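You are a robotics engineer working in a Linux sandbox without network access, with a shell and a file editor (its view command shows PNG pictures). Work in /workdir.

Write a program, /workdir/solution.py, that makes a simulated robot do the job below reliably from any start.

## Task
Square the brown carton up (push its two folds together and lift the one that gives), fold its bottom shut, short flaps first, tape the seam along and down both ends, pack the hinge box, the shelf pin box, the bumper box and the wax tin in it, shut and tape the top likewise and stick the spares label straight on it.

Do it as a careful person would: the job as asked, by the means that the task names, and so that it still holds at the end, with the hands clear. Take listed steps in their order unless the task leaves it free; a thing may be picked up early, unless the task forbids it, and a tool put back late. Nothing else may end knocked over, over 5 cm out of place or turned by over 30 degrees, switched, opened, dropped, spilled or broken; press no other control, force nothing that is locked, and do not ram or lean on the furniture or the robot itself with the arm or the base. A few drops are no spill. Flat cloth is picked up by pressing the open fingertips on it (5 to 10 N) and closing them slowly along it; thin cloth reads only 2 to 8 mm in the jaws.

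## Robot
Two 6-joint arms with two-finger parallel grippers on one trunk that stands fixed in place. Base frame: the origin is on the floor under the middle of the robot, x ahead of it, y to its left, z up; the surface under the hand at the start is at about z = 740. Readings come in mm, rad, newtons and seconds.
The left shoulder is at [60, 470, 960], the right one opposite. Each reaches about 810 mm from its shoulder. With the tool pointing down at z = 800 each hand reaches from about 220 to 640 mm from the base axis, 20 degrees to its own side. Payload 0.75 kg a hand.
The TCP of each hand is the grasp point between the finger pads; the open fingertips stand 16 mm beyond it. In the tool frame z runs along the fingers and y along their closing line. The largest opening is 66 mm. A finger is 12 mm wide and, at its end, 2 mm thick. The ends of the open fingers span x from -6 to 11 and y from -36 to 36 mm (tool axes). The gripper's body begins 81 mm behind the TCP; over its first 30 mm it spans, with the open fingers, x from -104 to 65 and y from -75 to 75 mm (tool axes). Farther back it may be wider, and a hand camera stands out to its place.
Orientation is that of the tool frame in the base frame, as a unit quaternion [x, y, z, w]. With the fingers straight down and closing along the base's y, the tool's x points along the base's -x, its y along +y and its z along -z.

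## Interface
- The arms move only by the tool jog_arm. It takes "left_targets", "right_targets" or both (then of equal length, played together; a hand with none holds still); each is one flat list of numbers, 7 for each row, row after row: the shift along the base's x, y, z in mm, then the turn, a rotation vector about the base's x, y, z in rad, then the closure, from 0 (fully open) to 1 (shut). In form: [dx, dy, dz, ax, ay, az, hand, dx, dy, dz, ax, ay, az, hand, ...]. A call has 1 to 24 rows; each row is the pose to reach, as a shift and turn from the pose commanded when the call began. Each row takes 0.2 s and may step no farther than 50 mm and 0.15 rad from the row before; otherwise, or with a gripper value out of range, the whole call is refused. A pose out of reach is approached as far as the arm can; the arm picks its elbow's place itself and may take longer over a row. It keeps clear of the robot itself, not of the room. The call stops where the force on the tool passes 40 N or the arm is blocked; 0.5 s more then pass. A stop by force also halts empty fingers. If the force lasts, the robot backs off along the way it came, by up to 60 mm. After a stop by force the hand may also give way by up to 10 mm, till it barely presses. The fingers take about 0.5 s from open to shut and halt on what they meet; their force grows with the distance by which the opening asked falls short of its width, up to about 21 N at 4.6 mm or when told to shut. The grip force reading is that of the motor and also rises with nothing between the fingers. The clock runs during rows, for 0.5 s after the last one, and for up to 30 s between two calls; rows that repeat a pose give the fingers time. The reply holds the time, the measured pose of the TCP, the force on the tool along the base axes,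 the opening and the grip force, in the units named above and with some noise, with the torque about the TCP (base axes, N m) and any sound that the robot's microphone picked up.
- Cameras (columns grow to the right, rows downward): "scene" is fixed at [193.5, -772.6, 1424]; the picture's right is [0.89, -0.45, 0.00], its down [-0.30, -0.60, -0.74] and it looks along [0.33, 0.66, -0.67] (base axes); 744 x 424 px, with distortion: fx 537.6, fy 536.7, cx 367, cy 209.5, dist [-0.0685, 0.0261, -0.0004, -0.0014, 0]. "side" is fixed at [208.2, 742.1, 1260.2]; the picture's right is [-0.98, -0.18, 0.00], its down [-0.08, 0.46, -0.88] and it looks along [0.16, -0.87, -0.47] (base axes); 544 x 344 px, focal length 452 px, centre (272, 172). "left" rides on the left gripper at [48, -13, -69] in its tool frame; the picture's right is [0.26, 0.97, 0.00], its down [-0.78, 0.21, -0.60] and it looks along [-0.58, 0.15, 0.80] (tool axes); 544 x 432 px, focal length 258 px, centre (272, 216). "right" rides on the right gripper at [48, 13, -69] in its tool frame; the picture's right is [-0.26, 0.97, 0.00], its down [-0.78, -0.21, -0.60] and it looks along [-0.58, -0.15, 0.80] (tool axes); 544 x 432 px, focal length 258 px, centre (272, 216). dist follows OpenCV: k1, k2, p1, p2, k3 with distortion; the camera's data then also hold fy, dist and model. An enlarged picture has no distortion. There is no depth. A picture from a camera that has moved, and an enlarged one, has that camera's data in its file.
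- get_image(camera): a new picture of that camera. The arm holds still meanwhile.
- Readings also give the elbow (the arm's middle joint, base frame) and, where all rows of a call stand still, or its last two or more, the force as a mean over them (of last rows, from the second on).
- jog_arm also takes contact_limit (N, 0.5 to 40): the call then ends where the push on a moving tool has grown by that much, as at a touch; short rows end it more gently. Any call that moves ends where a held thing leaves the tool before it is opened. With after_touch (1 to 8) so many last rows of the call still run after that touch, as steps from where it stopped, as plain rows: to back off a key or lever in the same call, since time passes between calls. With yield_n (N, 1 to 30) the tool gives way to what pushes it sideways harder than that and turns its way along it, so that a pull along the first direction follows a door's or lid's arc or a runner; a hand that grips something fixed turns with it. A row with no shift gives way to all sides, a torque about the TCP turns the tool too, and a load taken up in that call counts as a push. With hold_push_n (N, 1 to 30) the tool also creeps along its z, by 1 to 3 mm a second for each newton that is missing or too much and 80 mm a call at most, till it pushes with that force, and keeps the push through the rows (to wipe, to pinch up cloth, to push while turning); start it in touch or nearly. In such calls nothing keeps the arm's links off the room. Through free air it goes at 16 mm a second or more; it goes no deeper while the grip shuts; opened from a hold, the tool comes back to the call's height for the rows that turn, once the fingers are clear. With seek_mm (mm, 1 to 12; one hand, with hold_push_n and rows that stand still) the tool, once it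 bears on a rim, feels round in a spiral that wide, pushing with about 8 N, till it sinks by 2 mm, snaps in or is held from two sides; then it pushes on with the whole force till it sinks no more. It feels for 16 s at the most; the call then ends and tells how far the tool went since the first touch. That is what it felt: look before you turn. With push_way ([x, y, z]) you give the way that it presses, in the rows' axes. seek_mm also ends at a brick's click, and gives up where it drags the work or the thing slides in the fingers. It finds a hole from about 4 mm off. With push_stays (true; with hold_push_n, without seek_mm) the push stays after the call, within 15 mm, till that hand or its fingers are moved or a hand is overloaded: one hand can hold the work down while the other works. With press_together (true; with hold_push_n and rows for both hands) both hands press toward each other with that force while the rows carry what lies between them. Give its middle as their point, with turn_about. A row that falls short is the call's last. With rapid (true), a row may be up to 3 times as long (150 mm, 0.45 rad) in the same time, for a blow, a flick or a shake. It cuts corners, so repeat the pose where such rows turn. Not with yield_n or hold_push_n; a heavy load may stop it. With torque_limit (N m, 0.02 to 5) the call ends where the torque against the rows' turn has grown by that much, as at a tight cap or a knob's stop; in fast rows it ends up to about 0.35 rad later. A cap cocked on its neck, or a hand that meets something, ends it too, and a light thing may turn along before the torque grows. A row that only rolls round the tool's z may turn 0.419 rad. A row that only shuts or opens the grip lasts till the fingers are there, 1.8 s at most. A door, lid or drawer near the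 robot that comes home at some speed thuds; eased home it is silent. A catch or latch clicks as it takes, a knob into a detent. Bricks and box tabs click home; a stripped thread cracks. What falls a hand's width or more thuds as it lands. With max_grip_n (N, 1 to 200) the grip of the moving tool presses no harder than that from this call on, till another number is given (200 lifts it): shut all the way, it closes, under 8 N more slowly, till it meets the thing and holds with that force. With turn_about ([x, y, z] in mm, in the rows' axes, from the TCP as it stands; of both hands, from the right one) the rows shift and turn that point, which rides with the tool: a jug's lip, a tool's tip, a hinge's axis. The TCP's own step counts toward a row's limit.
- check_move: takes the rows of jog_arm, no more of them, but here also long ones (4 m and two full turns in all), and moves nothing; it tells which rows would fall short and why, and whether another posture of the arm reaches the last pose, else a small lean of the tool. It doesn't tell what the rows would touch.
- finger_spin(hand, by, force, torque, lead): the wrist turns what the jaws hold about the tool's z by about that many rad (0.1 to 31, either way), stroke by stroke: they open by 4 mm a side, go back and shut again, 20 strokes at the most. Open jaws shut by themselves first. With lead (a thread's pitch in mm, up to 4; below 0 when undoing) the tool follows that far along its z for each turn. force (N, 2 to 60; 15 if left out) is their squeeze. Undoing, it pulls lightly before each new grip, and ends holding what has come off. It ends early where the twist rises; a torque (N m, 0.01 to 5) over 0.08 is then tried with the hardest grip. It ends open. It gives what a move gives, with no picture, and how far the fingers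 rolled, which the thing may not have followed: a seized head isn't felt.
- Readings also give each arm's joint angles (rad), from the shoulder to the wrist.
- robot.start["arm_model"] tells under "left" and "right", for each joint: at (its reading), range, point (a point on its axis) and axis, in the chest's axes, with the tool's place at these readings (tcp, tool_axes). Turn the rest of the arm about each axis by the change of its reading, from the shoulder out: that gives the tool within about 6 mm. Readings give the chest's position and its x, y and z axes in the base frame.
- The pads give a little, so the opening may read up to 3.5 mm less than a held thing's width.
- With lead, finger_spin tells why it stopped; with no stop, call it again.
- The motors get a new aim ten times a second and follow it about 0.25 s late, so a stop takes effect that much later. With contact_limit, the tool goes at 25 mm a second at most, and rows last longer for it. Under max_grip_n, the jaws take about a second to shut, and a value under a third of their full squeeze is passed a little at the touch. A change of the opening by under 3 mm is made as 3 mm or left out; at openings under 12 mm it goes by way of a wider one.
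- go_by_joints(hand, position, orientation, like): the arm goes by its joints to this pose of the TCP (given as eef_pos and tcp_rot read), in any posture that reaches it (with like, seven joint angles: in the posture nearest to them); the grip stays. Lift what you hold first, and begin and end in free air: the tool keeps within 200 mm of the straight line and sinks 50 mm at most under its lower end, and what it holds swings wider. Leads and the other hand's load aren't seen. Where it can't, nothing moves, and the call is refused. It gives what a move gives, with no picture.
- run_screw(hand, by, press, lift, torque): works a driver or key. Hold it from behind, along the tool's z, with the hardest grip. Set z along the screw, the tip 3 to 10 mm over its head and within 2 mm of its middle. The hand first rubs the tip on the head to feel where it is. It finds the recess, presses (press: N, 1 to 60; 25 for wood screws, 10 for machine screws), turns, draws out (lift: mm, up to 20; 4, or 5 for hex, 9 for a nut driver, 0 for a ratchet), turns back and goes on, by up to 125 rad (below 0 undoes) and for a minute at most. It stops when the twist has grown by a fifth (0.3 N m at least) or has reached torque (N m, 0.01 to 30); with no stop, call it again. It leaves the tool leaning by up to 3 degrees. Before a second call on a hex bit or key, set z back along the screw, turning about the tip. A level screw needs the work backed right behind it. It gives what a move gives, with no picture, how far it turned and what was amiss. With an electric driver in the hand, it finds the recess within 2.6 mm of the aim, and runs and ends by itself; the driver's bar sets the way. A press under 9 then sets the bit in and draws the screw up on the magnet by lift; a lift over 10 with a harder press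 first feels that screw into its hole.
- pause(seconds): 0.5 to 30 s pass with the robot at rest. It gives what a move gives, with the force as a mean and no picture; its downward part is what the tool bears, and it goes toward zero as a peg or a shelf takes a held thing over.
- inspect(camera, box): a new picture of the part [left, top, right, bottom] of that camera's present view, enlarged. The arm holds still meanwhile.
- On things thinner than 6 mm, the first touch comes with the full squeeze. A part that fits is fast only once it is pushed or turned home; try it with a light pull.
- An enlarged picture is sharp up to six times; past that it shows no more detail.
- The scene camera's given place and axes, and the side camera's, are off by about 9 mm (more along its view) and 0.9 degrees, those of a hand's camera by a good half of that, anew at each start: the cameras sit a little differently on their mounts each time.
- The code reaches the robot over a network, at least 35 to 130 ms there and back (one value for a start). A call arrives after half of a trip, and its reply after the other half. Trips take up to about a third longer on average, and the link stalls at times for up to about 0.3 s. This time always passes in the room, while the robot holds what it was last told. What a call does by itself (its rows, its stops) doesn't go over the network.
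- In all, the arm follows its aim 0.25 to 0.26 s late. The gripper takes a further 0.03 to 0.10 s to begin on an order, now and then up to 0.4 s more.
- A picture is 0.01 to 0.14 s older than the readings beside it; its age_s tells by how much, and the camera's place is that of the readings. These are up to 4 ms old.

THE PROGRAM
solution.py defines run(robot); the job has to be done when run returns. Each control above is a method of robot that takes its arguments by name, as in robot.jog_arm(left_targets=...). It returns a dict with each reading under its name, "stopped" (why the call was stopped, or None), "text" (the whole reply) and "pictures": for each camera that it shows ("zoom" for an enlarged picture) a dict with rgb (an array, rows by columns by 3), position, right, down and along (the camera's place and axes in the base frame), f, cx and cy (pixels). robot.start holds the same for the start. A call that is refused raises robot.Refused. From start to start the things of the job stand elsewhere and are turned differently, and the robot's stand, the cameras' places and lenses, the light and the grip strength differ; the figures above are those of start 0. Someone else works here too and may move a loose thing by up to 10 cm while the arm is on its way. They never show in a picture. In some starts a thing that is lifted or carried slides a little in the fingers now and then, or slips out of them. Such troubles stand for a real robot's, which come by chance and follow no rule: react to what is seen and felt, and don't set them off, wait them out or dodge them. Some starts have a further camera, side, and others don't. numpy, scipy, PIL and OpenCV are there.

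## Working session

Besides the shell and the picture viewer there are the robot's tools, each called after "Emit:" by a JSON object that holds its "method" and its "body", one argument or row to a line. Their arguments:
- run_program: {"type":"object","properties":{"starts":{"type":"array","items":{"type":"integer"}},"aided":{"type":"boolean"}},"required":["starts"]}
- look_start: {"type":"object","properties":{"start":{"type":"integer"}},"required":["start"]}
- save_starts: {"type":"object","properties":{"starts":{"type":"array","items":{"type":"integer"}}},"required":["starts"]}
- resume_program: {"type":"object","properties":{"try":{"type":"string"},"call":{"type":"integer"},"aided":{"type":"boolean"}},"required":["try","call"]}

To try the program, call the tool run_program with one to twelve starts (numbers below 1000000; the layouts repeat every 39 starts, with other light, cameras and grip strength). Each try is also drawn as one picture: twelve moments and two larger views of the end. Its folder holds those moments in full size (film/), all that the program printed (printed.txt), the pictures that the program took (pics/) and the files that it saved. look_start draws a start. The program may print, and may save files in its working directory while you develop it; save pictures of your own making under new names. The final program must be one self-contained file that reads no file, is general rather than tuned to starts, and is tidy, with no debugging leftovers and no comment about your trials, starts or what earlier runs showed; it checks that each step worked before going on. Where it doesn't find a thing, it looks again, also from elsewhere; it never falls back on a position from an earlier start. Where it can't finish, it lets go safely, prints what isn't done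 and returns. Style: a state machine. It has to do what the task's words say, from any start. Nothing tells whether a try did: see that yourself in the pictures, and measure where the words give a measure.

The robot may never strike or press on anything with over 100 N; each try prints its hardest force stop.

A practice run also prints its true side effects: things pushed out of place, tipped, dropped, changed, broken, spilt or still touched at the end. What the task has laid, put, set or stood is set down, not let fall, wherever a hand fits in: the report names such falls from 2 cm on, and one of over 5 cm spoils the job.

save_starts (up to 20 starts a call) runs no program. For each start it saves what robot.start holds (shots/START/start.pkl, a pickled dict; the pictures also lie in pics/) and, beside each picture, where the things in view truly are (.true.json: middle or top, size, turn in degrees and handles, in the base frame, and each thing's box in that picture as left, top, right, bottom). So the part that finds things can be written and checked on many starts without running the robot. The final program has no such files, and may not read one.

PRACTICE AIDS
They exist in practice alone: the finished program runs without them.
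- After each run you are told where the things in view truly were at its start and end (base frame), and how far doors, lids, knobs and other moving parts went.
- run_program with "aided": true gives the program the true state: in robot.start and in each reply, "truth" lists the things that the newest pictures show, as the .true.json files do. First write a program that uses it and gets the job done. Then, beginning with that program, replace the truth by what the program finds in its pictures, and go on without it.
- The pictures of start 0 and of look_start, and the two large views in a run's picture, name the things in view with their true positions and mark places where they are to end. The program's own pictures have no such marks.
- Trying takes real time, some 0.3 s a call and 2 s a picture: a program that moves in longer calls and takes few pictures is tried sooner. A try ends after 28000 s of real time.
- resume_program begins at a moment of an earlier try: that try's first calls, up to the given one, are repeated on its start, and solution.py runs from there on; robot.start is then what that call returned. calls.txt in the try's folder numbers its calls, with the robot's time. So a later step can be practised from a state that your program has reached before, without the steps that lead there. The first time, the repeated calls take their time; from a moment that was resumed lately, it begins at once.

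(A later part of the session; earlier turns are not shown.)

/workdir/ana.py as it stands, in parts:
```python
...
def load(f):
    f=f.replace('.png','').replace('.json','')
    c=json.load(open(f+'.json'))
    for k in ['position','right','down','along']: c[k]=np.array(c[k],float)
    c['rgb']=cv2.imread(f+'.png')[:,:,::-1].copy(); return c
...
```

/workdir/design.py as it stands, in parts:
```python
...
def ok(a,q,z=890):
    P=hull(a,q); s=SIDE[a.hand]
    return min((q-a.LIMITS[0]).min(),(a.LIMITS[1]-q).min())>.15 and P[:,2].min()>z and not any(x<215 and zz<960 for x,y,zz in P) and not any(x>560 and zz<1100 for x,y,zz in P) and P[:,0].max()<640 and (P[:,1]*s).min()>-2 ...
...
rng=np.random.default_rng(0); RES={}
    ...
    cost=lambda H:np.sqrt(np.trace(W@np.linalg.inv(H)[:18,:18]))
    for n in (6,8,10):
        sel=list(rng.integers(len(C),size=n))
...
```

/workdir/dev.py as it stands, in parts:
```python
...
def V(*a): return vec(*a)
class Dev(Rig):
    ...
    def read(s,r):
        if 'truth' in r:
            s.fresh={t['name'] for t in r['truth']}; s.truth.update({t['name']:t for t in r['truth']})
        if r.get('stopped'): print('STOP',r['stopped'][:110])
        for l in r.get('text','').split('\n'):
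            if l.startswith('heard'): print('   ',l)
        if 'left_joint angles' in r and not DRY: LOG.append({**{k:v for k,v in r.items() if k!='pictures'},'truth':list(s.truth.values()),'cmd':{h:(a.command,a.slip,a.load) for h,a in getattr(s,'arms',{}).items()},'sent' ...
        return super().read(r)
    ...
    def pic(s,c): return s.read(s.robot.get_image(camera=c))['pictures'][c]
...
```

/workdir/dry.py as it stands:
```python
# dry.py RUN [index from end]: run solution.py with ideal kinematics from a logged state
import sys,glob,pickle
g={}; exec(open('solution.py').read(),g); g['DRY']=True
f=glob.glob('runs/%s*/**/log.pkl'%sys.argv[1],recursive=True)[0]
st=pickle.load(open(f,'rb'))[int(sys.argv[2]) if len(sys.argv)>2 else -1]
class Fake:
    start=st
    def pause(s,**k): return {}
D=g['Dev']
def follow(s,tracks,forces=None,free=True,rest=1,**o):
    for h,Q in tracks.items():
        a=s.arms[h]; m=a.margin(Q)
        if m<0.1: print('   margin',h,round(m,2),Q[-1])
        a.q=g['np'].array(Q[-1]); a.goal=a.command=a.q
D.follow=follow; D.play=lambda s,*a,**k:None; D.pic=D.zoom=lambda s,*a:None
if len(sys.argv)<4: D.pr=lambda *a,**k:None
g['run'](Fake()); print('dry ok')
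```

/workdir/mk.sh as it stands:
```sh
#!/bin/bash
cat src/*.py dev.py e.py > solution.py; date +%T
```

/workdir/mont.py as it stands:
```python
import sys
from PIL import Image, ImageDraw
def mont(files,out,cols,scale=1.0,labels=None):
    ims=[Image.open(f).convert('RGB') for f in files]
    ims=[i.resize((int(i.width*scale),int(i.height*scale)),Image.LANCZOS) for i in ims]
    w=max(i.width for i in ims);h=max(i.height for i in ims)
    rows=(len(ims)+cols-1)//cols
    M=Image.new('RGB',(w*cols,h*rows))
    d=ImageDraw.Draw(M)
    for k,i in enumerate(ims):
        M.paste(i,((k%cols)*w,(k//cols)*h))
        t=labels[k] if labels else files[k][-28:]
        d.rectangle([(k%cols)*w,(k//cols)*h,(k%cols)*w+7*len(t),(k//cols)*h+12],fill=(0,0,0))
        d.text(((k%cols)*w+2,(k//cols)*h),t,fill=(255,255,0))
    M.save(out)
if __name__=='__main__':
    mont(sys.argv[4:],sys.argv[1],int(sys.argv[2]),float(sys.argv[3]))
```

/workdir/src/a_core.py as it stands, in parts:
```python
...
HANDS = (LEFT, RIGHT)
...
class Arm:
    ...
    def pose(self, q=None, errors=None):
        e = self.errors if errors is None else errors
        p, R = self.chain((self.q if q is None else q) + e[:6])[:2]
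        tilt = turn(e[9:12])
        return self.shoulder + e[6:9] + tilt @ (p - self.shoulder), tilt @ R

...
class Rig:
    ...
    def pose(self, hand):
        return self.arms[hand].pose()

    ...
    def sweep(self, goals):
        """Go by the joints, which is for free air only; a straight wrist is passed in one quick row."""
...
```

```bash
cd /workdir && python3 - <<'EOF'
s=open('design.py').read()
i=s.index("    for n in (6,8,10):")
s=s[:i]+'''    from functools import lru_cache
    N=S+C; I=[0,0]+I
    @lru_cache(None)
    def leg(i,j):
        u,v=N[i],N[j]; return np.abs((u-v)*[2,2,2,1,1,.7]).max()+(1.5 if u[4]*v[4]<0 else 0)+100*(not all(ok(a,u+(v-u)*k/12,875) for k in range(1,12)))
    rough=lambda i,j:np.abs((N[i]-N[j])*[2,2,2,1,1,.7]).max()+(1.5 if N[i][4]*N[j][4]<0 else 0)
    best=None
    for trial in range(4):
        o=[1]+list(rng.integers(2,len(N),size=8))+[0]
        for it in range(4):
            for k in range(1,9):
                H=H0+sum(I[i] for j,i in enumerate(o) if j!=k); sc={i:cost(H+I[i])+.012*(rough(o[k-1],i)+rough(i,o[k+1]))+.3*any(np.abs(a.pose(N[i])[0]-a.pose(N[j])[0]).max()<40 for jj,j in enumerate(o) if jj!=k) for i in range(2,len(N))}
                o[k]=min(sorted(sc,key=sc.get)[:60],key=lambda i:sc[i]+(leg(o[k-1],i)>100)+(leg(i,o[k+1])>100))
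        c=cost(H0+sum(I[i] for i in o)); l=sum(leg(i,j) for i,j in zip(o,o[1:])); print(c,l)
        if best is None or c+.012*l<best[0]: best=c+.012*l,o
    RES[h]=np.round([N[i] for i in best[1]],2); print(RES[h])
pickle.dump(RES,open('v/post.pkl','wb'))
'''
open('design.py','w').write(s)
EOF
time python3 design.py
```

```text
left [0.53 0.13 1.25 0.3  1.77 0.52] True [ 366.32  221.69 1113.54]
left [0.75 0.19 1.22 0.4  1.49 0.61] True [ 341.96  103.98 1110.75]
0.8272196966278369 19.8832391762946
0.8497228387819992 15.058190996880779
0.862881774816483 14.50583581735354
0.8174612184425162 19.829513789863906
[[ 0.75  0.19  1.22  0.4   1.49  0.61]
 [-0.1   0.23  2.28  1.41  1.31 -0.13]
 [ 0.34  0.32  1.9   1.64  0.67  1.56]
 [ 1.36 -0.31  2.4  -0.98  0.89  0.16]
 [ 1.35  0.79  0.96 -0.97  0.92  2.54]
 [ 1.    0.91  0.7  -0.27  0.77  1.64]
 [ 1.32  0.79  0.99 -0.76  1.37  0.74]
 [ 0.8   0.68  0.88 -0.1   1.52 -0.93]
 [ 1.6   0.86  0.84 -1.1   1.68 -2.26]
 [ 0.53  0.13  1.25  0.3   1.77  0.52]]
right [-0.06 -0.06  1.47  0.05  1.88 -0.06] True [ 367.95 -477.7  1114.27]
right [ 0.34 -0.04  1.48  0.4   1.7   0.28] True [ 359.05 -280.27 1117.06]
0.821437954716105 16.36741143780366
0.8185080642112461 12.297682554471816
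0.8534649008698132 14.17196276288913
0.8624678300107578 17.00077877439752
[[ 0.34 -0.04  1.48  0.4   1.7   0.28]
 [-0.42  0.42  1.91  1.5   1.22  1.64]
 [ 0.16 -0.16  2.52  1.86  0.82  0.3 ]
 [ 0.66 -0.15  2.5   1.8   0.48 -0.72]
 [ 0.64  0.06  2.13  0.64  0.36 -1.66]
 [ 1.14  0.82  0.76 -0.55  1.58  0.76]
 [ 1.31  0.86  0.92 -1.05  1.89 -0.25]
 [ 1.28  0.84  0.9  -1.21  1.63 -2.04]
 [ 1.03  0.83  0.79 -0.67  1.3  -2.56]
 [-0.06 -0.06  1.47  0.05  1.88 -0.06]]
real	4m23.023s
user	4m22.058s
sys	0m0.040s
```

```bash
cd /workdir && python3 - <<'EOF'
import pickle
R=pickle.load(open('v/post.pkl','rb'))
open('e.py','w').write('SEQ=%r\n'%{h:R[h].tolist() for h in R}+'''
def run(robot):
    b=Dev(robot,start=None); D=[]
    PARK=V(0,-.1,1.5,0,1.75,0)
    b.sweep({h:PARK for h in HANDS})
    for h in HANDS:
        for q in SEQ[h]:
            b.sweep({h:V(*q)}); c=b.pic(h); D.append((h,b.arms[h].q.copy(),c))
        b.sweep({h:PARK})
    pickle.dump((D,list(b.truth.values()),robot.start),open('cal.pkl','wb'))
''')
EOF
./mk.sh; python3 dry.py 067
```

```text
09:45:29
dry ok
```

Emit:
{"method": "run_program", "body": {
  "starts": [0,1,7,9,17,31],
  "aided": true
}}

```text
start 0: the program ran to its end; ended at 89 s after 47 calls; force stops 0; side effects: none; picture: runs/080_start0/film.png
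truly, at the start (base frame, mm): brown carton middle [460.0, -98.0, 742.0], turned -90.0 degrees; hinge box middle [367.0, 90.0, 760.0], turned -70.0 degrees; brown carton inside top [415.0, -98.0, 828.0], turned -90.0 degrees; shelf pin box middle [328.0, 222.0, 755.0], turned 138.0 degrees; bumper box middle [453.0, 215.0, 752.0], turned 140.0 degrees; wax tin middle [465.0, 92.0, 757.0], turned -99.0 degrees; spares label middle [605.0, 142.0, 815.0], turned -90.0 degrees; brown carton back bottom flap middle [366.0, -268.0, 752.0], turned to 0.0 degrees (shut 90.0, open 0.0); brown carton front bottom flap middle [366.0, -98.0, 742.0], turned to 0.0 degrees (shut 90.0, open 0.0); brown carton back wall middle [460.0, -268.0, 752.0], turned to 178.0 degrees (shut 90.0, open 0.0); brown carton left bottom flap middle [370.0, -63.0, 749.0], turned to 0.0 degrees (shut 90.0, open 0.0); brown carton right bottom flap middle [370.0, -303.0, 745.0], turned to -0.0 degrees (shut 90.0, open 0.0); brown carton left wall middle [460.0, -63.0, 749.0], turned to 2.0 degrees (shut 90.0, open 0.0); brown carton right wall middle [460.0, -303.0, 745.0], turned to 2.0 degrees (shut 90.0, open 0.0); brown carton back top flap middle [554.0, -268.0, 752.0], turned to 0.0 degrees (shut 90.0, open 0.0); brown carton front top flap middle [554.0, -98.0, 742.0], turned to 0.0 degrees (shut 90.0, open 0.0)
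truly, at the end (base frame, mm): brown carton middle [460.0, -98.0, 742.0], turned -90.0 degrees; hinge box middle [367.0, 90.0, 760.0], turned -70.0 degrees; brown carton inside top [415.0, -98.0, 828.0], turned -90.0 degrees; shelf pin box middle [328.0, 222.0, 755.0], turned 138.0 degrees; bumper box middle [453.0, 215.0, 752.0], turned 140.0 degrees; wax tin middle [465.0, 92.0, 757.0], turned -99.0 degrees; spares label middle [605.0, 142.0, 815.0], turned -90.0 degrees; red tape gun middle [474.0, -529.0, 769.0], turned 10.0 degrees; brown carton right bottom flap middle [370.0, -303.0, 745.0], turned to -0.0 degrees (shut 90.0, open 0.0); brown carton right wall middle [460.0, -303.0, 745.0], turned to 2.0 degrees (shut 90.0, open 0.0); brown carton back bottom flap middle [366.0, -268.0, 752.0], turned to 0.0 degrees (shut 90.0, open 0.0); packing tape roll middle [460.0, -693.0, 764.0], turned 90.0 degrees; brown carton back wall middle [460.0, -268.0, 752.0], turned to 178.0 degrees (shut 90.0, open 0.0); brown carton right top flap middle [550.0, -303.0, 745.0], turned to -0.0 degrees (shut 90.0, open 0.0)
truly, parts that move: brown carton back bottom flap turns from 90 (shut) to 0 (open) degrees: 0 at the start, 0 to 0 on the way, 0 at the end; brown carton front bottom flap turns from 90 (shut) to 0 (open) degrees: 0 at the start, 0 to 0 on the way, 0 at the end; brown carton back wall turns from 90 (shut) to 0 (open) degrees: 178 at the start, 178 to 178 on the way, 178 at the end; brown carton left bottom flap turns from 90 (shut) to 0 (open) degrees: 0 at the start, 0 to 0 on the way, 0 at the end; brown carton right bottom flap turns from 90 (shut) to 0 (open) degrees: -0 at the start, -0 to -0 on the way, -0 at the end; brown carton left wall turns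 from 90 (shut) to 0 (open) degrees: 2 at the start, 2 to 2 on the way, 2 at the end; brown carton right wall turns from 90 (shut) to 0 (open) degrees: 2 at the start, 2 to 2 on the way, 2 at the end; brown carton back top flap turns from 90 (shut) to 0 (open) degrees: 0 at the start, 0 to 0 on the way, 0 at the end

start 1: the program ran to its end; ended at 88 s after 47 calls; force stops 0; side effects: none; picture: runs/080_start1/film.png
truly, at the start (base frame, mm): brown carton middle [360.0, -198.0, 742.0], turned -90.0 degrees; hinge box middle [242.0, 10.0, 760.0], turned -20.0 degrees; brown carton inside top [315.0, -198.0, 828.0], turned -90.0 degrees; shelf pin box middle [314.0, 146.0, 755.0], turned 64.0 degrees; bumper box middle [390.0, 137.0, 752.0], turned -93.0 degrees; wax tin middle [407.0, 29.0, 757.0], turned -56.0 degrees; spares label middle [505.0, 42.0, 815.0], turned -90.0 degrees; brown carton back wall middle [360.0, -368.0, 752.0], turned to 178.0 degrees (shut 90.0, open 0.0); brown carton left wall middle [360.0, -163.0, 749.0], turned to 2.0 degrees (shut 90.0, open 0.0); brown carton back top flap middle [454.0, -368.0, 752.0], turned to 0.0 degrees (shut 90.0, open 0.0); brown carton front top flap middle [454.0, -198.0, 742.0], turned to 0.0 degrees (shut 90.0, open 0.0); brown carton left top flap middle [450.0, -163.0, 749.0], turned to 0.0 degrees (shut 90.0, open 0.0); brown carton right wall middle [360.0, -403.0, 745.0], turned to 2.0 degrees (shut 90.0, open 0.0); brown carton back bottom flap middle [266.0, -368.0, 752.0], turned to 0.0 degrees (shut 90.0, open 0.0); brown carton front bottom flap middle [266.0, -198.0, 742.0], turned to 0.0 degrees (shut 90.0, open 0.0); brown carton right top flap middle [450.0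, -403.0, 745.0], turned to -0.0 degrees (shut 90.0, open 0.0)
truly, at the end (base frame, mm): brown carton middle [360.0, -198.0, 742.0], turned -90.0 degrees; hinge box middle [242.0, 10.0, 760.0], turned -20.0 degrees; brown carton inside top [315.0, -198.0, 828.0], turned -90.0 degrees; shelf pin box middle [314.0, 146.0, 755.0], turned 64.0 degrees; bumper box middle [390.0, 137.0, 752.0], turned -93.0 degrees; wax tin middle [407.0, 29.0, 757.0], turned -56.0 degrees; spares label middle [505.0, 42.0, 815.0], turned -90.0 degrees; brown carton right wall middle [360.0, -403.0, 745.0], turned to 2.0 degrees (shut 90.0, open 0.0); brown carton back wall middle [360.0, -368.0, 752.0], turned to 178.0 degrees (shut 90.0, open 0.0); red tape gun middle [374.0, -629.0, 769.0], turned 10.0 degrees; brown carton right top flap middle [450.0, -403.0, 745.0], turned to -0.0 degrees (shut 90.0, open 0.0); brown carton back top flap middle [454.0, -368.0, 752.0], turned to 0.0 degrees (shut 90.0, open 0.0); brown carton right bottom flap middle [270.0, -403.0, 745.0], turned to -0.0 degrees (shut 90.0, open 0.0); brown carton back bottom flap middle [266.0, -368.0, 752.0], turned to 0.0 degrees (shut 90.0, open 0.0)
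truly, parts that move: brown carton back wall turns from 90 (shut) to 0 (open) degrees: 178 at the start, 178 to 178 on the way, 178 at the end; brown carton left wall turns from 90 (shut) to 0 (open) degrees: 2 at the start, 2 to 2 on the way, 2 at the end; brown carton back top flap turns from 90 (shut) to 0 (open) degrees: 0 at the start, 0 to 0 on the way, 0 at the end; brown carton front top flap turns from 90 (shut) to 0 (open) degrees: 0 at the start, 0 to 0 on the way, 0 at the end; brown carton left top flap turns from 90 (shut) to 0 (open) degrees: 0 at the start, 0 to 0 on the way, 0 at the end; brown carton right wall turns from 90 (shut) to 0 (open) degrees: 2 at the start, 2 to 2 on the way, 2 at the end; brown carton back bottom flap turns from 90 (shut) to 0 (open) degrees: 0 at the start, 0 to 0 on the way, 0 at the end; brown carton front bottom flap turns from 90 (shut) to 0 (open) degrees: 0 at the start, 0 to 0 on the way, 0 at the end

start 7: the program ran to its end; ended at 90 s after 47 calls; force stops 0; side effects: none; picture: runs/080_start7/film.png
truly, at the start (base frame, mm): brown carton middle [388.0, -103.0, 742.0], turned -81.0 degrees; hinge box middle [338.0, 127.0, 760.0], turned 0.0 degrees; brown carton inside top [344.0, -110.0, 828.0], turned -81.0 degrees; shelf pin box middle [449.0, 182.0, 755.0], turned 165.0 degrees; bumper box middle [433.0, 92.0, 752.0], turned 99.0 degrees; wax tin middle [532.0, 309.0, 757.0], turned -143.0 degrees; spares label middle [638.0, 155.0, 815.0], turned -91.0 degrees; brown carton left bottom flap middle [294.0, -82.0, 749.0], turned to 0.0 degrees (shut 90.0, open 0.0); brown carton front bottom flap middle [296.0, -117.0, 742.0], turned to 0.0 degrees (shut 90.0, open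 0.0); brown carton left wall middle [383.0, -69.0, 749.0], turned to 2.0 degrees (shut 90.0, open 0.0); brown carton left top flap middle [472.0, -55.0, 749.0], turned to 0.0 degrees (shut 90.0, open 0.0); label feeder middle [664.0, 155.0, 777.0], turned -91.0 degrees; brown carton front top flap middle [481.0, -90.0, 742.0], turned to 0.0 degrees (shut 90.0, open 0.0); brown carton back bottom flap middle [321.0, -285.0, 752.0], turned to 0.0 degrees (shut 90.0, open 0.0); brown carton back wall middle [414.0, -271.0, 752.0], turned to 178.0 degrees (shut 90.0, open 0.0); brown carton right bottom flap middle [330.0, -319.0, 745.0], turned to -0.0 degrees (shut 90.0, open 0.0)
truly, at the end (base frame, mm): brown carton middle [388.0, -103.0, 742.0], turned -81.0 degrees; hinge box middle [338.0, 127.0, 760.0], turned 0.0 degrees; brown carton inside top [344.0, -110.0, 828.0], turned -81.0 degrees; shelf pin box middle [449.0, 182.0, 755.0], turned 165.0 degrees; bumper box middle [433.0, 92.0, 752.0], turned 99.0 degrees; wax tin middle [532.0, 309.0, 757.0], turned -143.0 degrees; spares label middle [638.0, 155.0, 815.0], turned -91.0 degrees; red tape gun middle [509.0, -484.0, 769.0], turned 25.0 degrees; brown carton right bottom flap middle [330.0, -319.0, 745.0], turned to -0.0 degrees (shut 90.0, open 0.0); brown carton right wall middle [419.0, -306.0, 745.0], turned to 2.0 degrees (shut 90.0, open 0.0); brown carton back bottom flap middle [321.0, -285.0, 752.0], turned to 0.0 degrees (shut 90.0, open 0.0); brown carton back wall middle [414.0, -271.0, 752.0], turned to 178.0 degrees (shut 90.0, open 0.0); packing tape roll middle [460.0, -693.0, 764.0], turned 90.0 degrees; brown carton right top flap middle [508.0, -293.0, 745.0], turned to -0.0 degrees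 (shut 90.0, open 0.0); brown carton back top flap middle [506.0, -258.0, 752.0], turned to 0.0 degrees (shut 90.0, open 0.0)
truly, parts that move: brown carton left bottom flap turns from 90 (shut) to 0 (open) degrees: 0 at the start, 0 to 0 on the way, 0 at the end; brown carton front bottom flap turns from 90 (shut) to 0 (open) degrees: 0 at the start, 0 to 0 on the way, 0 at the end; brown carton left wall turns from 90 (shut) to 0 (open) degrees: 2 at the start, 2 to 2 on the way, 2 at the end; brown carton left top flap turns from 90 (shut) to 0 (open) degrees: 0 at the start, 0 to 0 on the way, 0 at the end; brown carton front top flap turns from 90 (shut) to 0 (open) degrees: 0 at the start, 0 to 0 on the way, 0 at the end; brown carton back bottom flap turns from 90 (shut) to 0 (open) degrees: 0 at the start, 0 to 0 on the way, 0 at the end; brown carton back wall turns from 90 (shut) to 0 (open) degrees: 178 at the start, 178 to 178 on the way, 178 at the end; brown carton right bottom flap turns from 90 (shut) to 0 (open) degrees: -0 at the start, -0 to -0 on the way, -0 at the end

start 9: the program ran to its end; ended at 88 s after 47 calls; force stops 0; side effects: none; picture: runs/080_start9/film.png
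truly, at the start (base frame, mm): brown carton middle [370.0, -57.0, 742.0], turned -92.0 degrees; hinge box middle [299.0, 151.0, 760.0], turned 73.0 degrees; brown carton inside top [326.0, -56.0, 828.0], turned -92.0 degrees; shelf pin box middle [344.0, 371.0, 755.0], turned 46.0 degrees; bumper box middle [437.0, 285.0, 752.0], turned -11.0 degrees; wax tin middle [427.0, 185.0, 757.0], turned 128.0 degrees; spares label middle [579.0, 198.0, 815.0], turned -79.0 degrees; brown carton left wall middle [371.0, -22.0, 749.0], turned to 2.0 degrees (shut 90.0, open 0.0); brown carton front bottom flap middle [276.0, -54.0, 742.0], turned to 0.0 degrees (shut 90.0, open 0.0); brown carton left bottom flap middle [281.0, -19.0, 749.0], turned to 0.0 degrees (shut 90.0, open 0.0); brown carton back wall middle [364.0, -227.0, 752.0], turned to 178.0 degrees (shut 90.0, open 0.0); brown carton back bottom flap middle [271.0, -224.0, 752.0], turned to 0.0 degrees (shut 90.0, open 0.0); brown carton left top flap middle [461.0, -25.0, 749.0], turned to 0.0 degrees (shut 90.0, open 0.0); brown carton front top flap middle [464.0, -60.0, 742.0], turned to 0.0 degrees (shut 90.0, open 0.0); brown carton right wall middle [363.0, -262.0, 745.0], turned to 2.0 degrees (shut 90.0, open 0.0); brown carton back top flap middle [458.0, -230.0, 752.0], turned to 0.0 degrees (shut 90.0, open 0.0)
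truly, at the end (base frame, mm): brown carton middle [370.0, -57.0, 742.0], turned -92.0 degrees; hinge box middle [299.0, 151.0, 760.0], turned 73.0 degrees; brown carton inside top [326.0, -56.0, 828.0], turned -92.0 degrees; shelf pin box middle [344.0, 371.0, 755.0], turned 46.0 degrees; bumper box middle [437.0, 285.0, 752.0], turned -11.0 degrees; wax tin middle [427.0, 185.0, 757.0], turned 128.0 degrees; spares label middle [579.0, 198.0, 815.0], turned -79.0 degrees; red tape gun middle [466.0, -425.0, 769.0], turned 18.0 degrees; packing tape roll middle [410.0, -643.0, 764.0], turned 90.0 degrees; brown carton right wall middle [363.0, -262.0, 745.0], turned to 2.0 degrees (shut 90.0, open 0.0); brown carton right top flap middle [453.0, -265.0, 745.0], turned to -0.0 degrees (shut 90.0, open 0.0); brown carton back wall middle [364.0, -227.0, 752.0], turned to 178.0 degrees (shut 90.0, open 0.0); brown carton right bottom flap middle [273.0, -259.0, 745.0], turned to -0.0 degrees (shut 90.0, open 0.0); brown carton back top flap middle [458.0, -230.0, 752.0], turned to 0.0 degrees (shut 90.0, open 0.0)
truly, parts that move: brown carton left wall turns from 90 (shut) to 0 (open) degrees: 2 at the start, 2 to 2 on the way, 2 at the end; brown carton front bottom flap turns from 90 (shut) to 0 (open) degrees: 0 at the start, 0 to 0 on the way, 0 at the end; brown carton left bottom flap turns from 90 (shut) to 0 (open) degrees: 0 at the start, 0 to 0 on the way, 0 at the end; brown carton back wall turns from 90 (shut) to 0 (open) degrees: 178 at the start, 178 to 178 on the way, 178 at the end; brown carton back bottom flap turns from 90 (shut) to 0 (open) degrees: 0 at the start, 0 to 0 on the way, 0 at the end; brown carton left top flap turns from 90 (shut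) to 0 (open) degrees: 0 at the start, 0 to 0 on the way, 0 at the end; brown carton front top flap turns from 90 (shut) to 0 (open) degrees: 0 at the start, 0 to 0 on the way, 0 at the end; brown carton right wall turns from 90 (shut) to 0 (open) degrees: 2 at the start, 2 to 2 on the way, 2 at the end

start 17: the program ran to its end; ended at 88 s after 47 calls; force stops 0; side effects: none; picture: runs/080_start17/film.png
truly, at the start (base frame, mm): brown carton middle [423.0, -142.0, 742.0], turned -113.0 degrees; hinge box middle [375.0, 111.0, 760.0], turned 97.0 degrees; brown carton inside top [382.0, -124.0, 828.0], turned -113.0 degrees; shelf pin box middle [288.0, 243.0, 755.0], turned 89.0 degrees; bumper box middle [384.0, 278.0, 752.0], turned 110.0 degrees; wax tin middle [497.0, 197.0, 757.0], turned -62.0 degrees; spares label middle [609.0, 106.0, 815.0], turned -63.0 degrees; brown carton left bottom flap middle [354.0, -74.0, 749.0], turned to 0.0 degrees (shut 90.0, open 0.0); brown carton front bottom flap middle [336.0, -105.0, 742.0], turned to 0.0 degrees (shut 90.0, open 0.0); label feeder middle [632.0, 118.0, 777.0], turned -63.0 degrees; brown carton back bottom flap middle [270.0, -261.0, 752.0], turned to 0.0 degrees (shut 90.0, open 0.0); brown carton left wall middle [436.0, -109.0, 749.0], turned to 2.0 degrees (shut 90.0, open 0.0); brown carton right bottom flap middle [260.0, -295.0, 745.0], turned to -0.0 degrees (shut 90.0, open 0.0); brown carton back wall middle [356.0, -298.0, 752.0], turned to 178.0 degrees (shut 90.0, open 0.0); brown carton right wall middle [342.0, -330.0, 745.0], turned to 2.0 degrees (shut 90.0, open 0.0); brown carton left top flap middle [519.0, -144.0, 749.0], turned to 0.0 degrees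 (shut 90.0, open 0.0)
truly, at the end (base frame, mm): brown carton middle [423.0, -142.0, 742.0], turned -113.0 degrees; hinge box middle [375.0, 111.0, 760.0], turned 97.0 degrees; brown carton inside top [382.0, -124.0, 828.0], turned -113.0 degrees; shelf pin box middle [288.0, 243.0, 755.0], turned 89.0 degrees; bumper box middle [384.0, 278.0, 752.0], turned 110.0 degrees; wax tin middle [497.0, 197.0, 757.0], turned -62.0 degrees; spares label middle [609.0, 106.0, 815.0], turned -63.0 degrees; red tape gun middle [455.0, -507.0, 769.0], turned -2.0 degrees; brown carton right top flap middle [425.0, -365.0, 745.0], turned to -0.0 degrees (shut 90.0, open 0.0); brown carton back top flap middle [443.0, -335.0, 752.0], turned to 0.0 degrees (shut 90.0, open 0.0); brown carton right wall middle [342.0, -330.0, 745.0], turned to 2.0 degrees (shut 90.0, open 0.0); brown carton back wall middle [356.0, -298.0, 752.0], turned to 178.0 degrees (shut 90.0, open 0.0); packing tape roll middle [410.0, -693.0, 764.0], turned 90.0 degrees; brown carton right bottom flap middle [260.0, -295.0, 745.0], turned to -0.0 degrees (shut 90.0, open 0.0); brown carton back bottom flap middle [270.0, -261.0, 752.0], turned to 0.0 degrees (shut 90.0, open 0.0)
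truly, parts that move: brown carton left bottom flap turns from 90 (shut) to 0 (open) degrees: 0 at the start, 0 to 0 on the way, 0 at the end; brown carton front bottom flap turns from 90 (shut) to 0 (open) degrees: 0 at the start, 0 to 0 on the way, 0 at the end; brown carton back bottom flap turns from 90 (shut) to 0 (open) degrees: 0 at the start, 0 to 0 on the way, 0 at the end; brown carton left wall turns from 90 (shut) to 0 (open) degrees: 2 at the start, 2 to 2 on the way, 2 at the end; brown carton right bottom flap turns from 90 (shut) to 0 (open) degrees: -0 at the start, -0 to -0 on the way, -0 at the end; brown carton back wall turns from 90 (shut) to 0 (open) degrees: 178 at the start, 178 to 178 on the way, 178 at the end; brown carton right wall turns from 90 (shut) to 0 (open) degrees: 2 at the start, 2 to 2 on the way, 2 at the end; brown carton left top flap turns from 90 (shut) to 0 (open) degrees: 0 at the start, 0 to 0 on the way, 0 at the end

start 31: the program ran to its end; ended at 89 s after 47 calls; force stops 0; side effects: none; picture: runs/080_start31/film.png
truly, at the start (base frame, mm): brown carton middle [489.0, -230.0, 742.0], turned -93.0 degrees; hinge box middle [321.0, 133.0, 760.0], turned 171.0 degrees; brown carton inside top [445.0, -228.0, 828.0], turned -93.0 degrees; shelf pin box middle [304.0, -142.0, 755.0], turned 63.0 degrees; bumper box middle [377.0, 34.0, 752.0], turned -36.0 degrees; wax tin middle [409.0, -57.0, 757.0], turned -3.0 degrees; spares label middle [575.0, 12.0, 815.0], turned -107.0 degrees; brown carton back wall middle [482.0, -400.0, 752.0], turned to 178.0 degrees (shut 90.0, open 0.0); brown carton back bottom flap middle [388.0, -396.0, 752.0], turned to 0.0 degrees (shut 90.0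, open 0.0); brown carton right wall middle [480.0, -435.0, 745.0], turned to 2.0 degrees (shut 90.0, open 0.0); brown carton right bottom flap middle [391.0, -431.0, 745.0], turned to -0.0 degrees (shut 90.0, open 0.0); brown carton back top flap middle [576.0, -404.0, 752.0], turned to 0.0 degrees (shut 90.0, open 0.0); brown carton right top flap middle [570.0, -439.0, 745.0], turned to -0.0 degrees (shut 90.0, open 0.0); brown carton front bottom flap middle [396.0, -226.0, 742.0], turned to 0.0 degrees (shut 90.0, open 0.0); red tape gun middle [451.0, -581.0, 769.0], turned -5.0 degrees; brown carton left wall middle [491.0, -195.0, 749.0], turned to 2.0 degrees (shut 90.0, open 0.0)
truly, at the end (base frame, mm): brown carton middle [489.0, -230.0, 742.0], turned -93.0 degrees; hinge box middle [321.0, 133.0, 760.0], turned 171.0 degrees; brown carton inside top [445.0, -228.0, 828.0], turned -93.0 degrees; shelf pin box middle [304.0, -142.0, 755.0], turned 63.0 degrees; bumper box middle [377.0, 34.0, 752.0], turned -36.0 degrees; wax tin middle [409.0, -57.0, 757.0], turned -3.0 degrees; spares label middle [575.0, 12.0, 815.0], turned -107.0 degrees; brown carton back bottom flap middle [388.0, -396.0, 752.0], turned to 0.0 degrees (shut 90.0, open 0.0); brown carton right bottom flap middle [391.0, -431.0, 745.0], turned to -0.0 degrees (shut 90.0, open 0.0); red tape gun middle [451.0, -581.0, 769.0], turned -5.0 degrees; brown carton back wall middle [482.0, -400.0, 752.0], turned to 178.0 degrees (shut 90.0, open 0.0); brown carton right wall middle [480.0, -435.0, 745.0], turned to 2.0 degrees (shut 90.0, open 0.0); brown carton right top flap middle [570.0, -439.0, 745.0], turned to -0.0 degrees (shut 90.0, open 0.0); brown carton back top flap middle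 [576.0, -404.0, 752.0], turned to 0.0 degrees (shut 90.0, open 0.0); brown carton front bottom flap middle [396.0, -226.0, 742.0], turned to 0.0 degrees (shut 90.0, open 0.0)
truly, parts that move: brown carton back wall turns from 90 (shut) to 0 (open) degrees: 178 at the start, 178 to 178 on the way, 178 at the end; brown carton back bottom flap turns from 90 (shut) to 0 (open) degrees: 0 at the start, 0 to 0 on the way, 0 at the end; brown carton right wall turns from 90 (shut) to 0 (open) degrees: 2 at the start, 2 to 2 on the way, 2 at the end; brown carton right bottom flap turns from 90 (shut) to 0 (open) degrees: -0 at the start, -0 to -0 on the way, -0 at the end; brown carton back top flap turns from 90 (shut) to 0 (open) degrees: 0 at the start, 0 to 0 on the way, 0 at the end; brown carton right top flap turns from 90 (shut) to 0 (open) degrees: -0 at the start, -0 to -0 on the way, -0 at the end; brown carton front bottom flap turns from 90 (shut) to 0 (open) degrees: 0 at the start, 0 to 0 on the way, 0 at the end; brown carton left wall turns from 90 (shut) to 0 (open) degrees: 2 at the start, 2 to 2 on the way, 2 at the end
```

```bash
cd /workdir; python3 mont.py v/a.png 5 .65 $(ls runs/080_start17/pics/*.png | grep -v /000_)
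```

```text
(no output)
```

View /workdir/v/a.png

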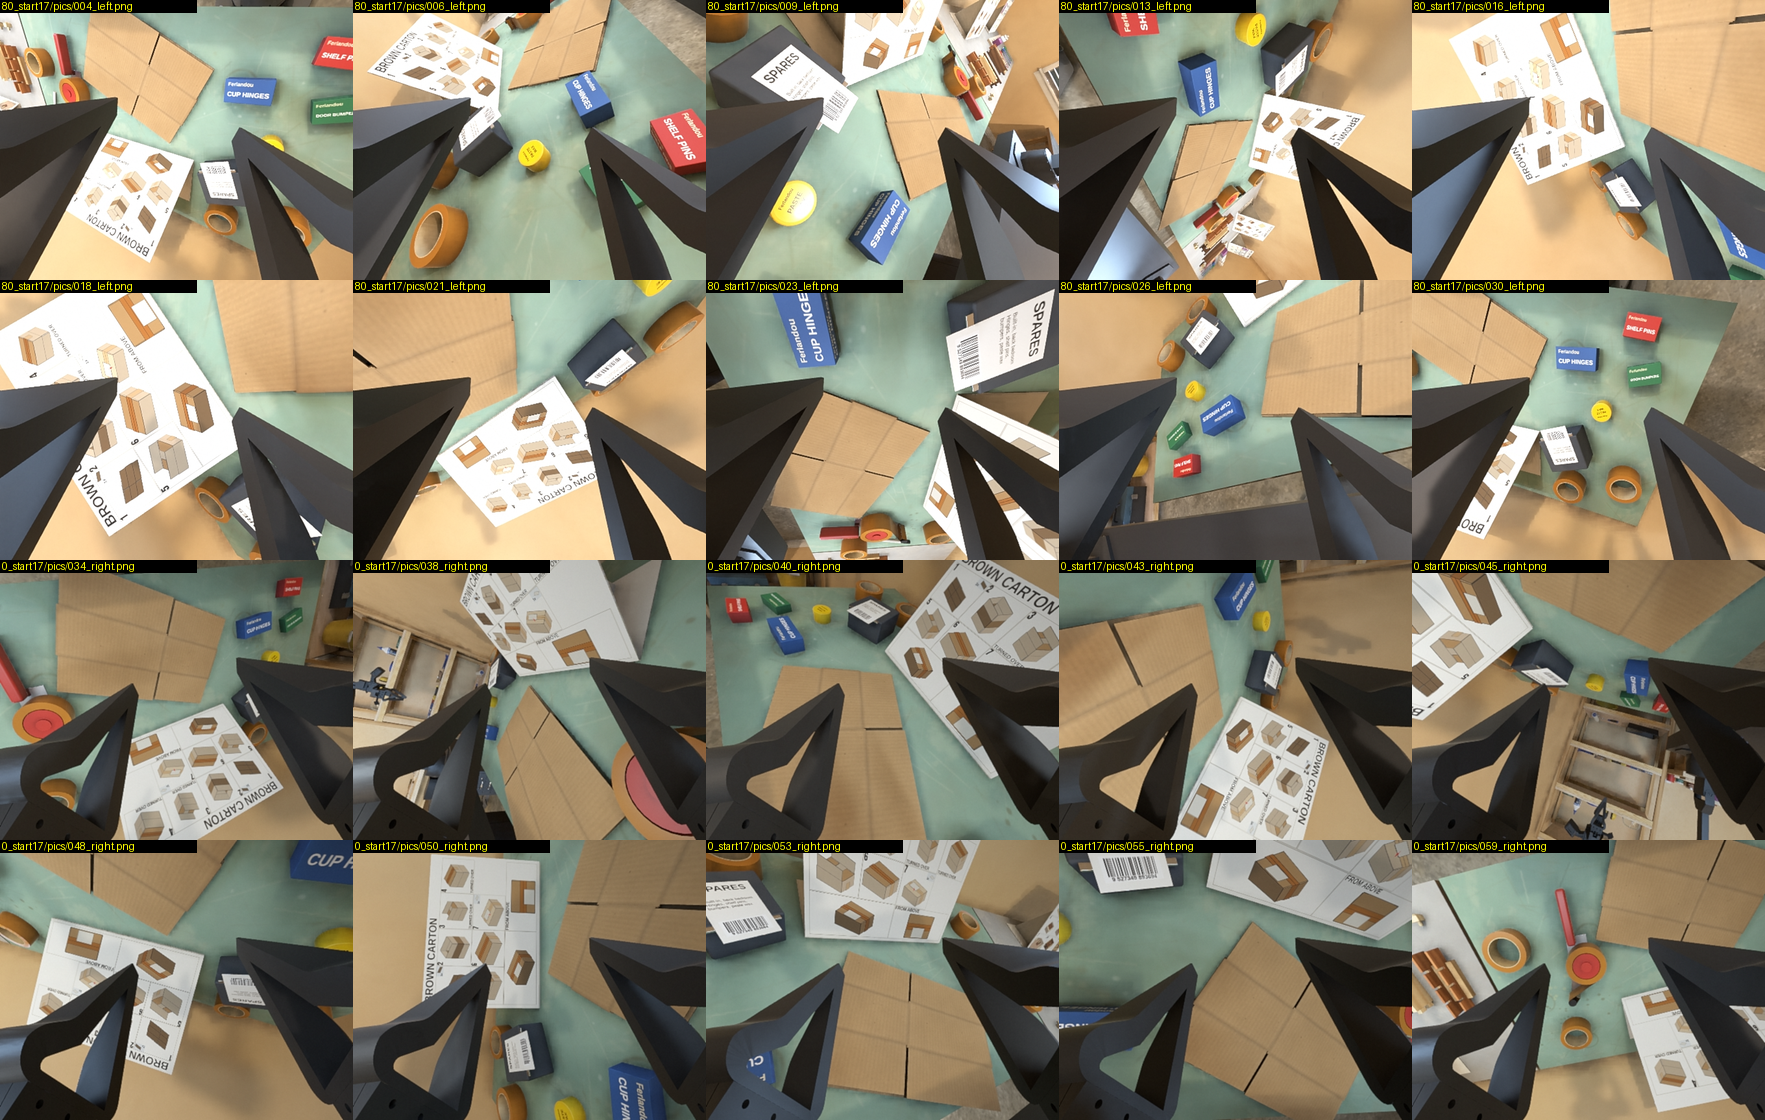

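```bash
cd /workdir && ls && cat mk.sh && wc -l src/* dev.py e.py
```

```text
ana.py
ba.py
cal
cal.pkl
design.py
dev.py
dry.py
e.py
e1.py
fit.py
gen.py
idn.py
lay.py
lay2.py
lg.py
lib0.py
lr.sh
mk.sh
mont.py
pics
plot.py
runs
sfm.py
shots
solution.py
src
start0
t.py
v
#!/bin/bash
cat src/*.py dev.py e.py > solution.py; date +%T
  322 src/a_core.py
   59 dev.py
   11 e.py
  392 total
```

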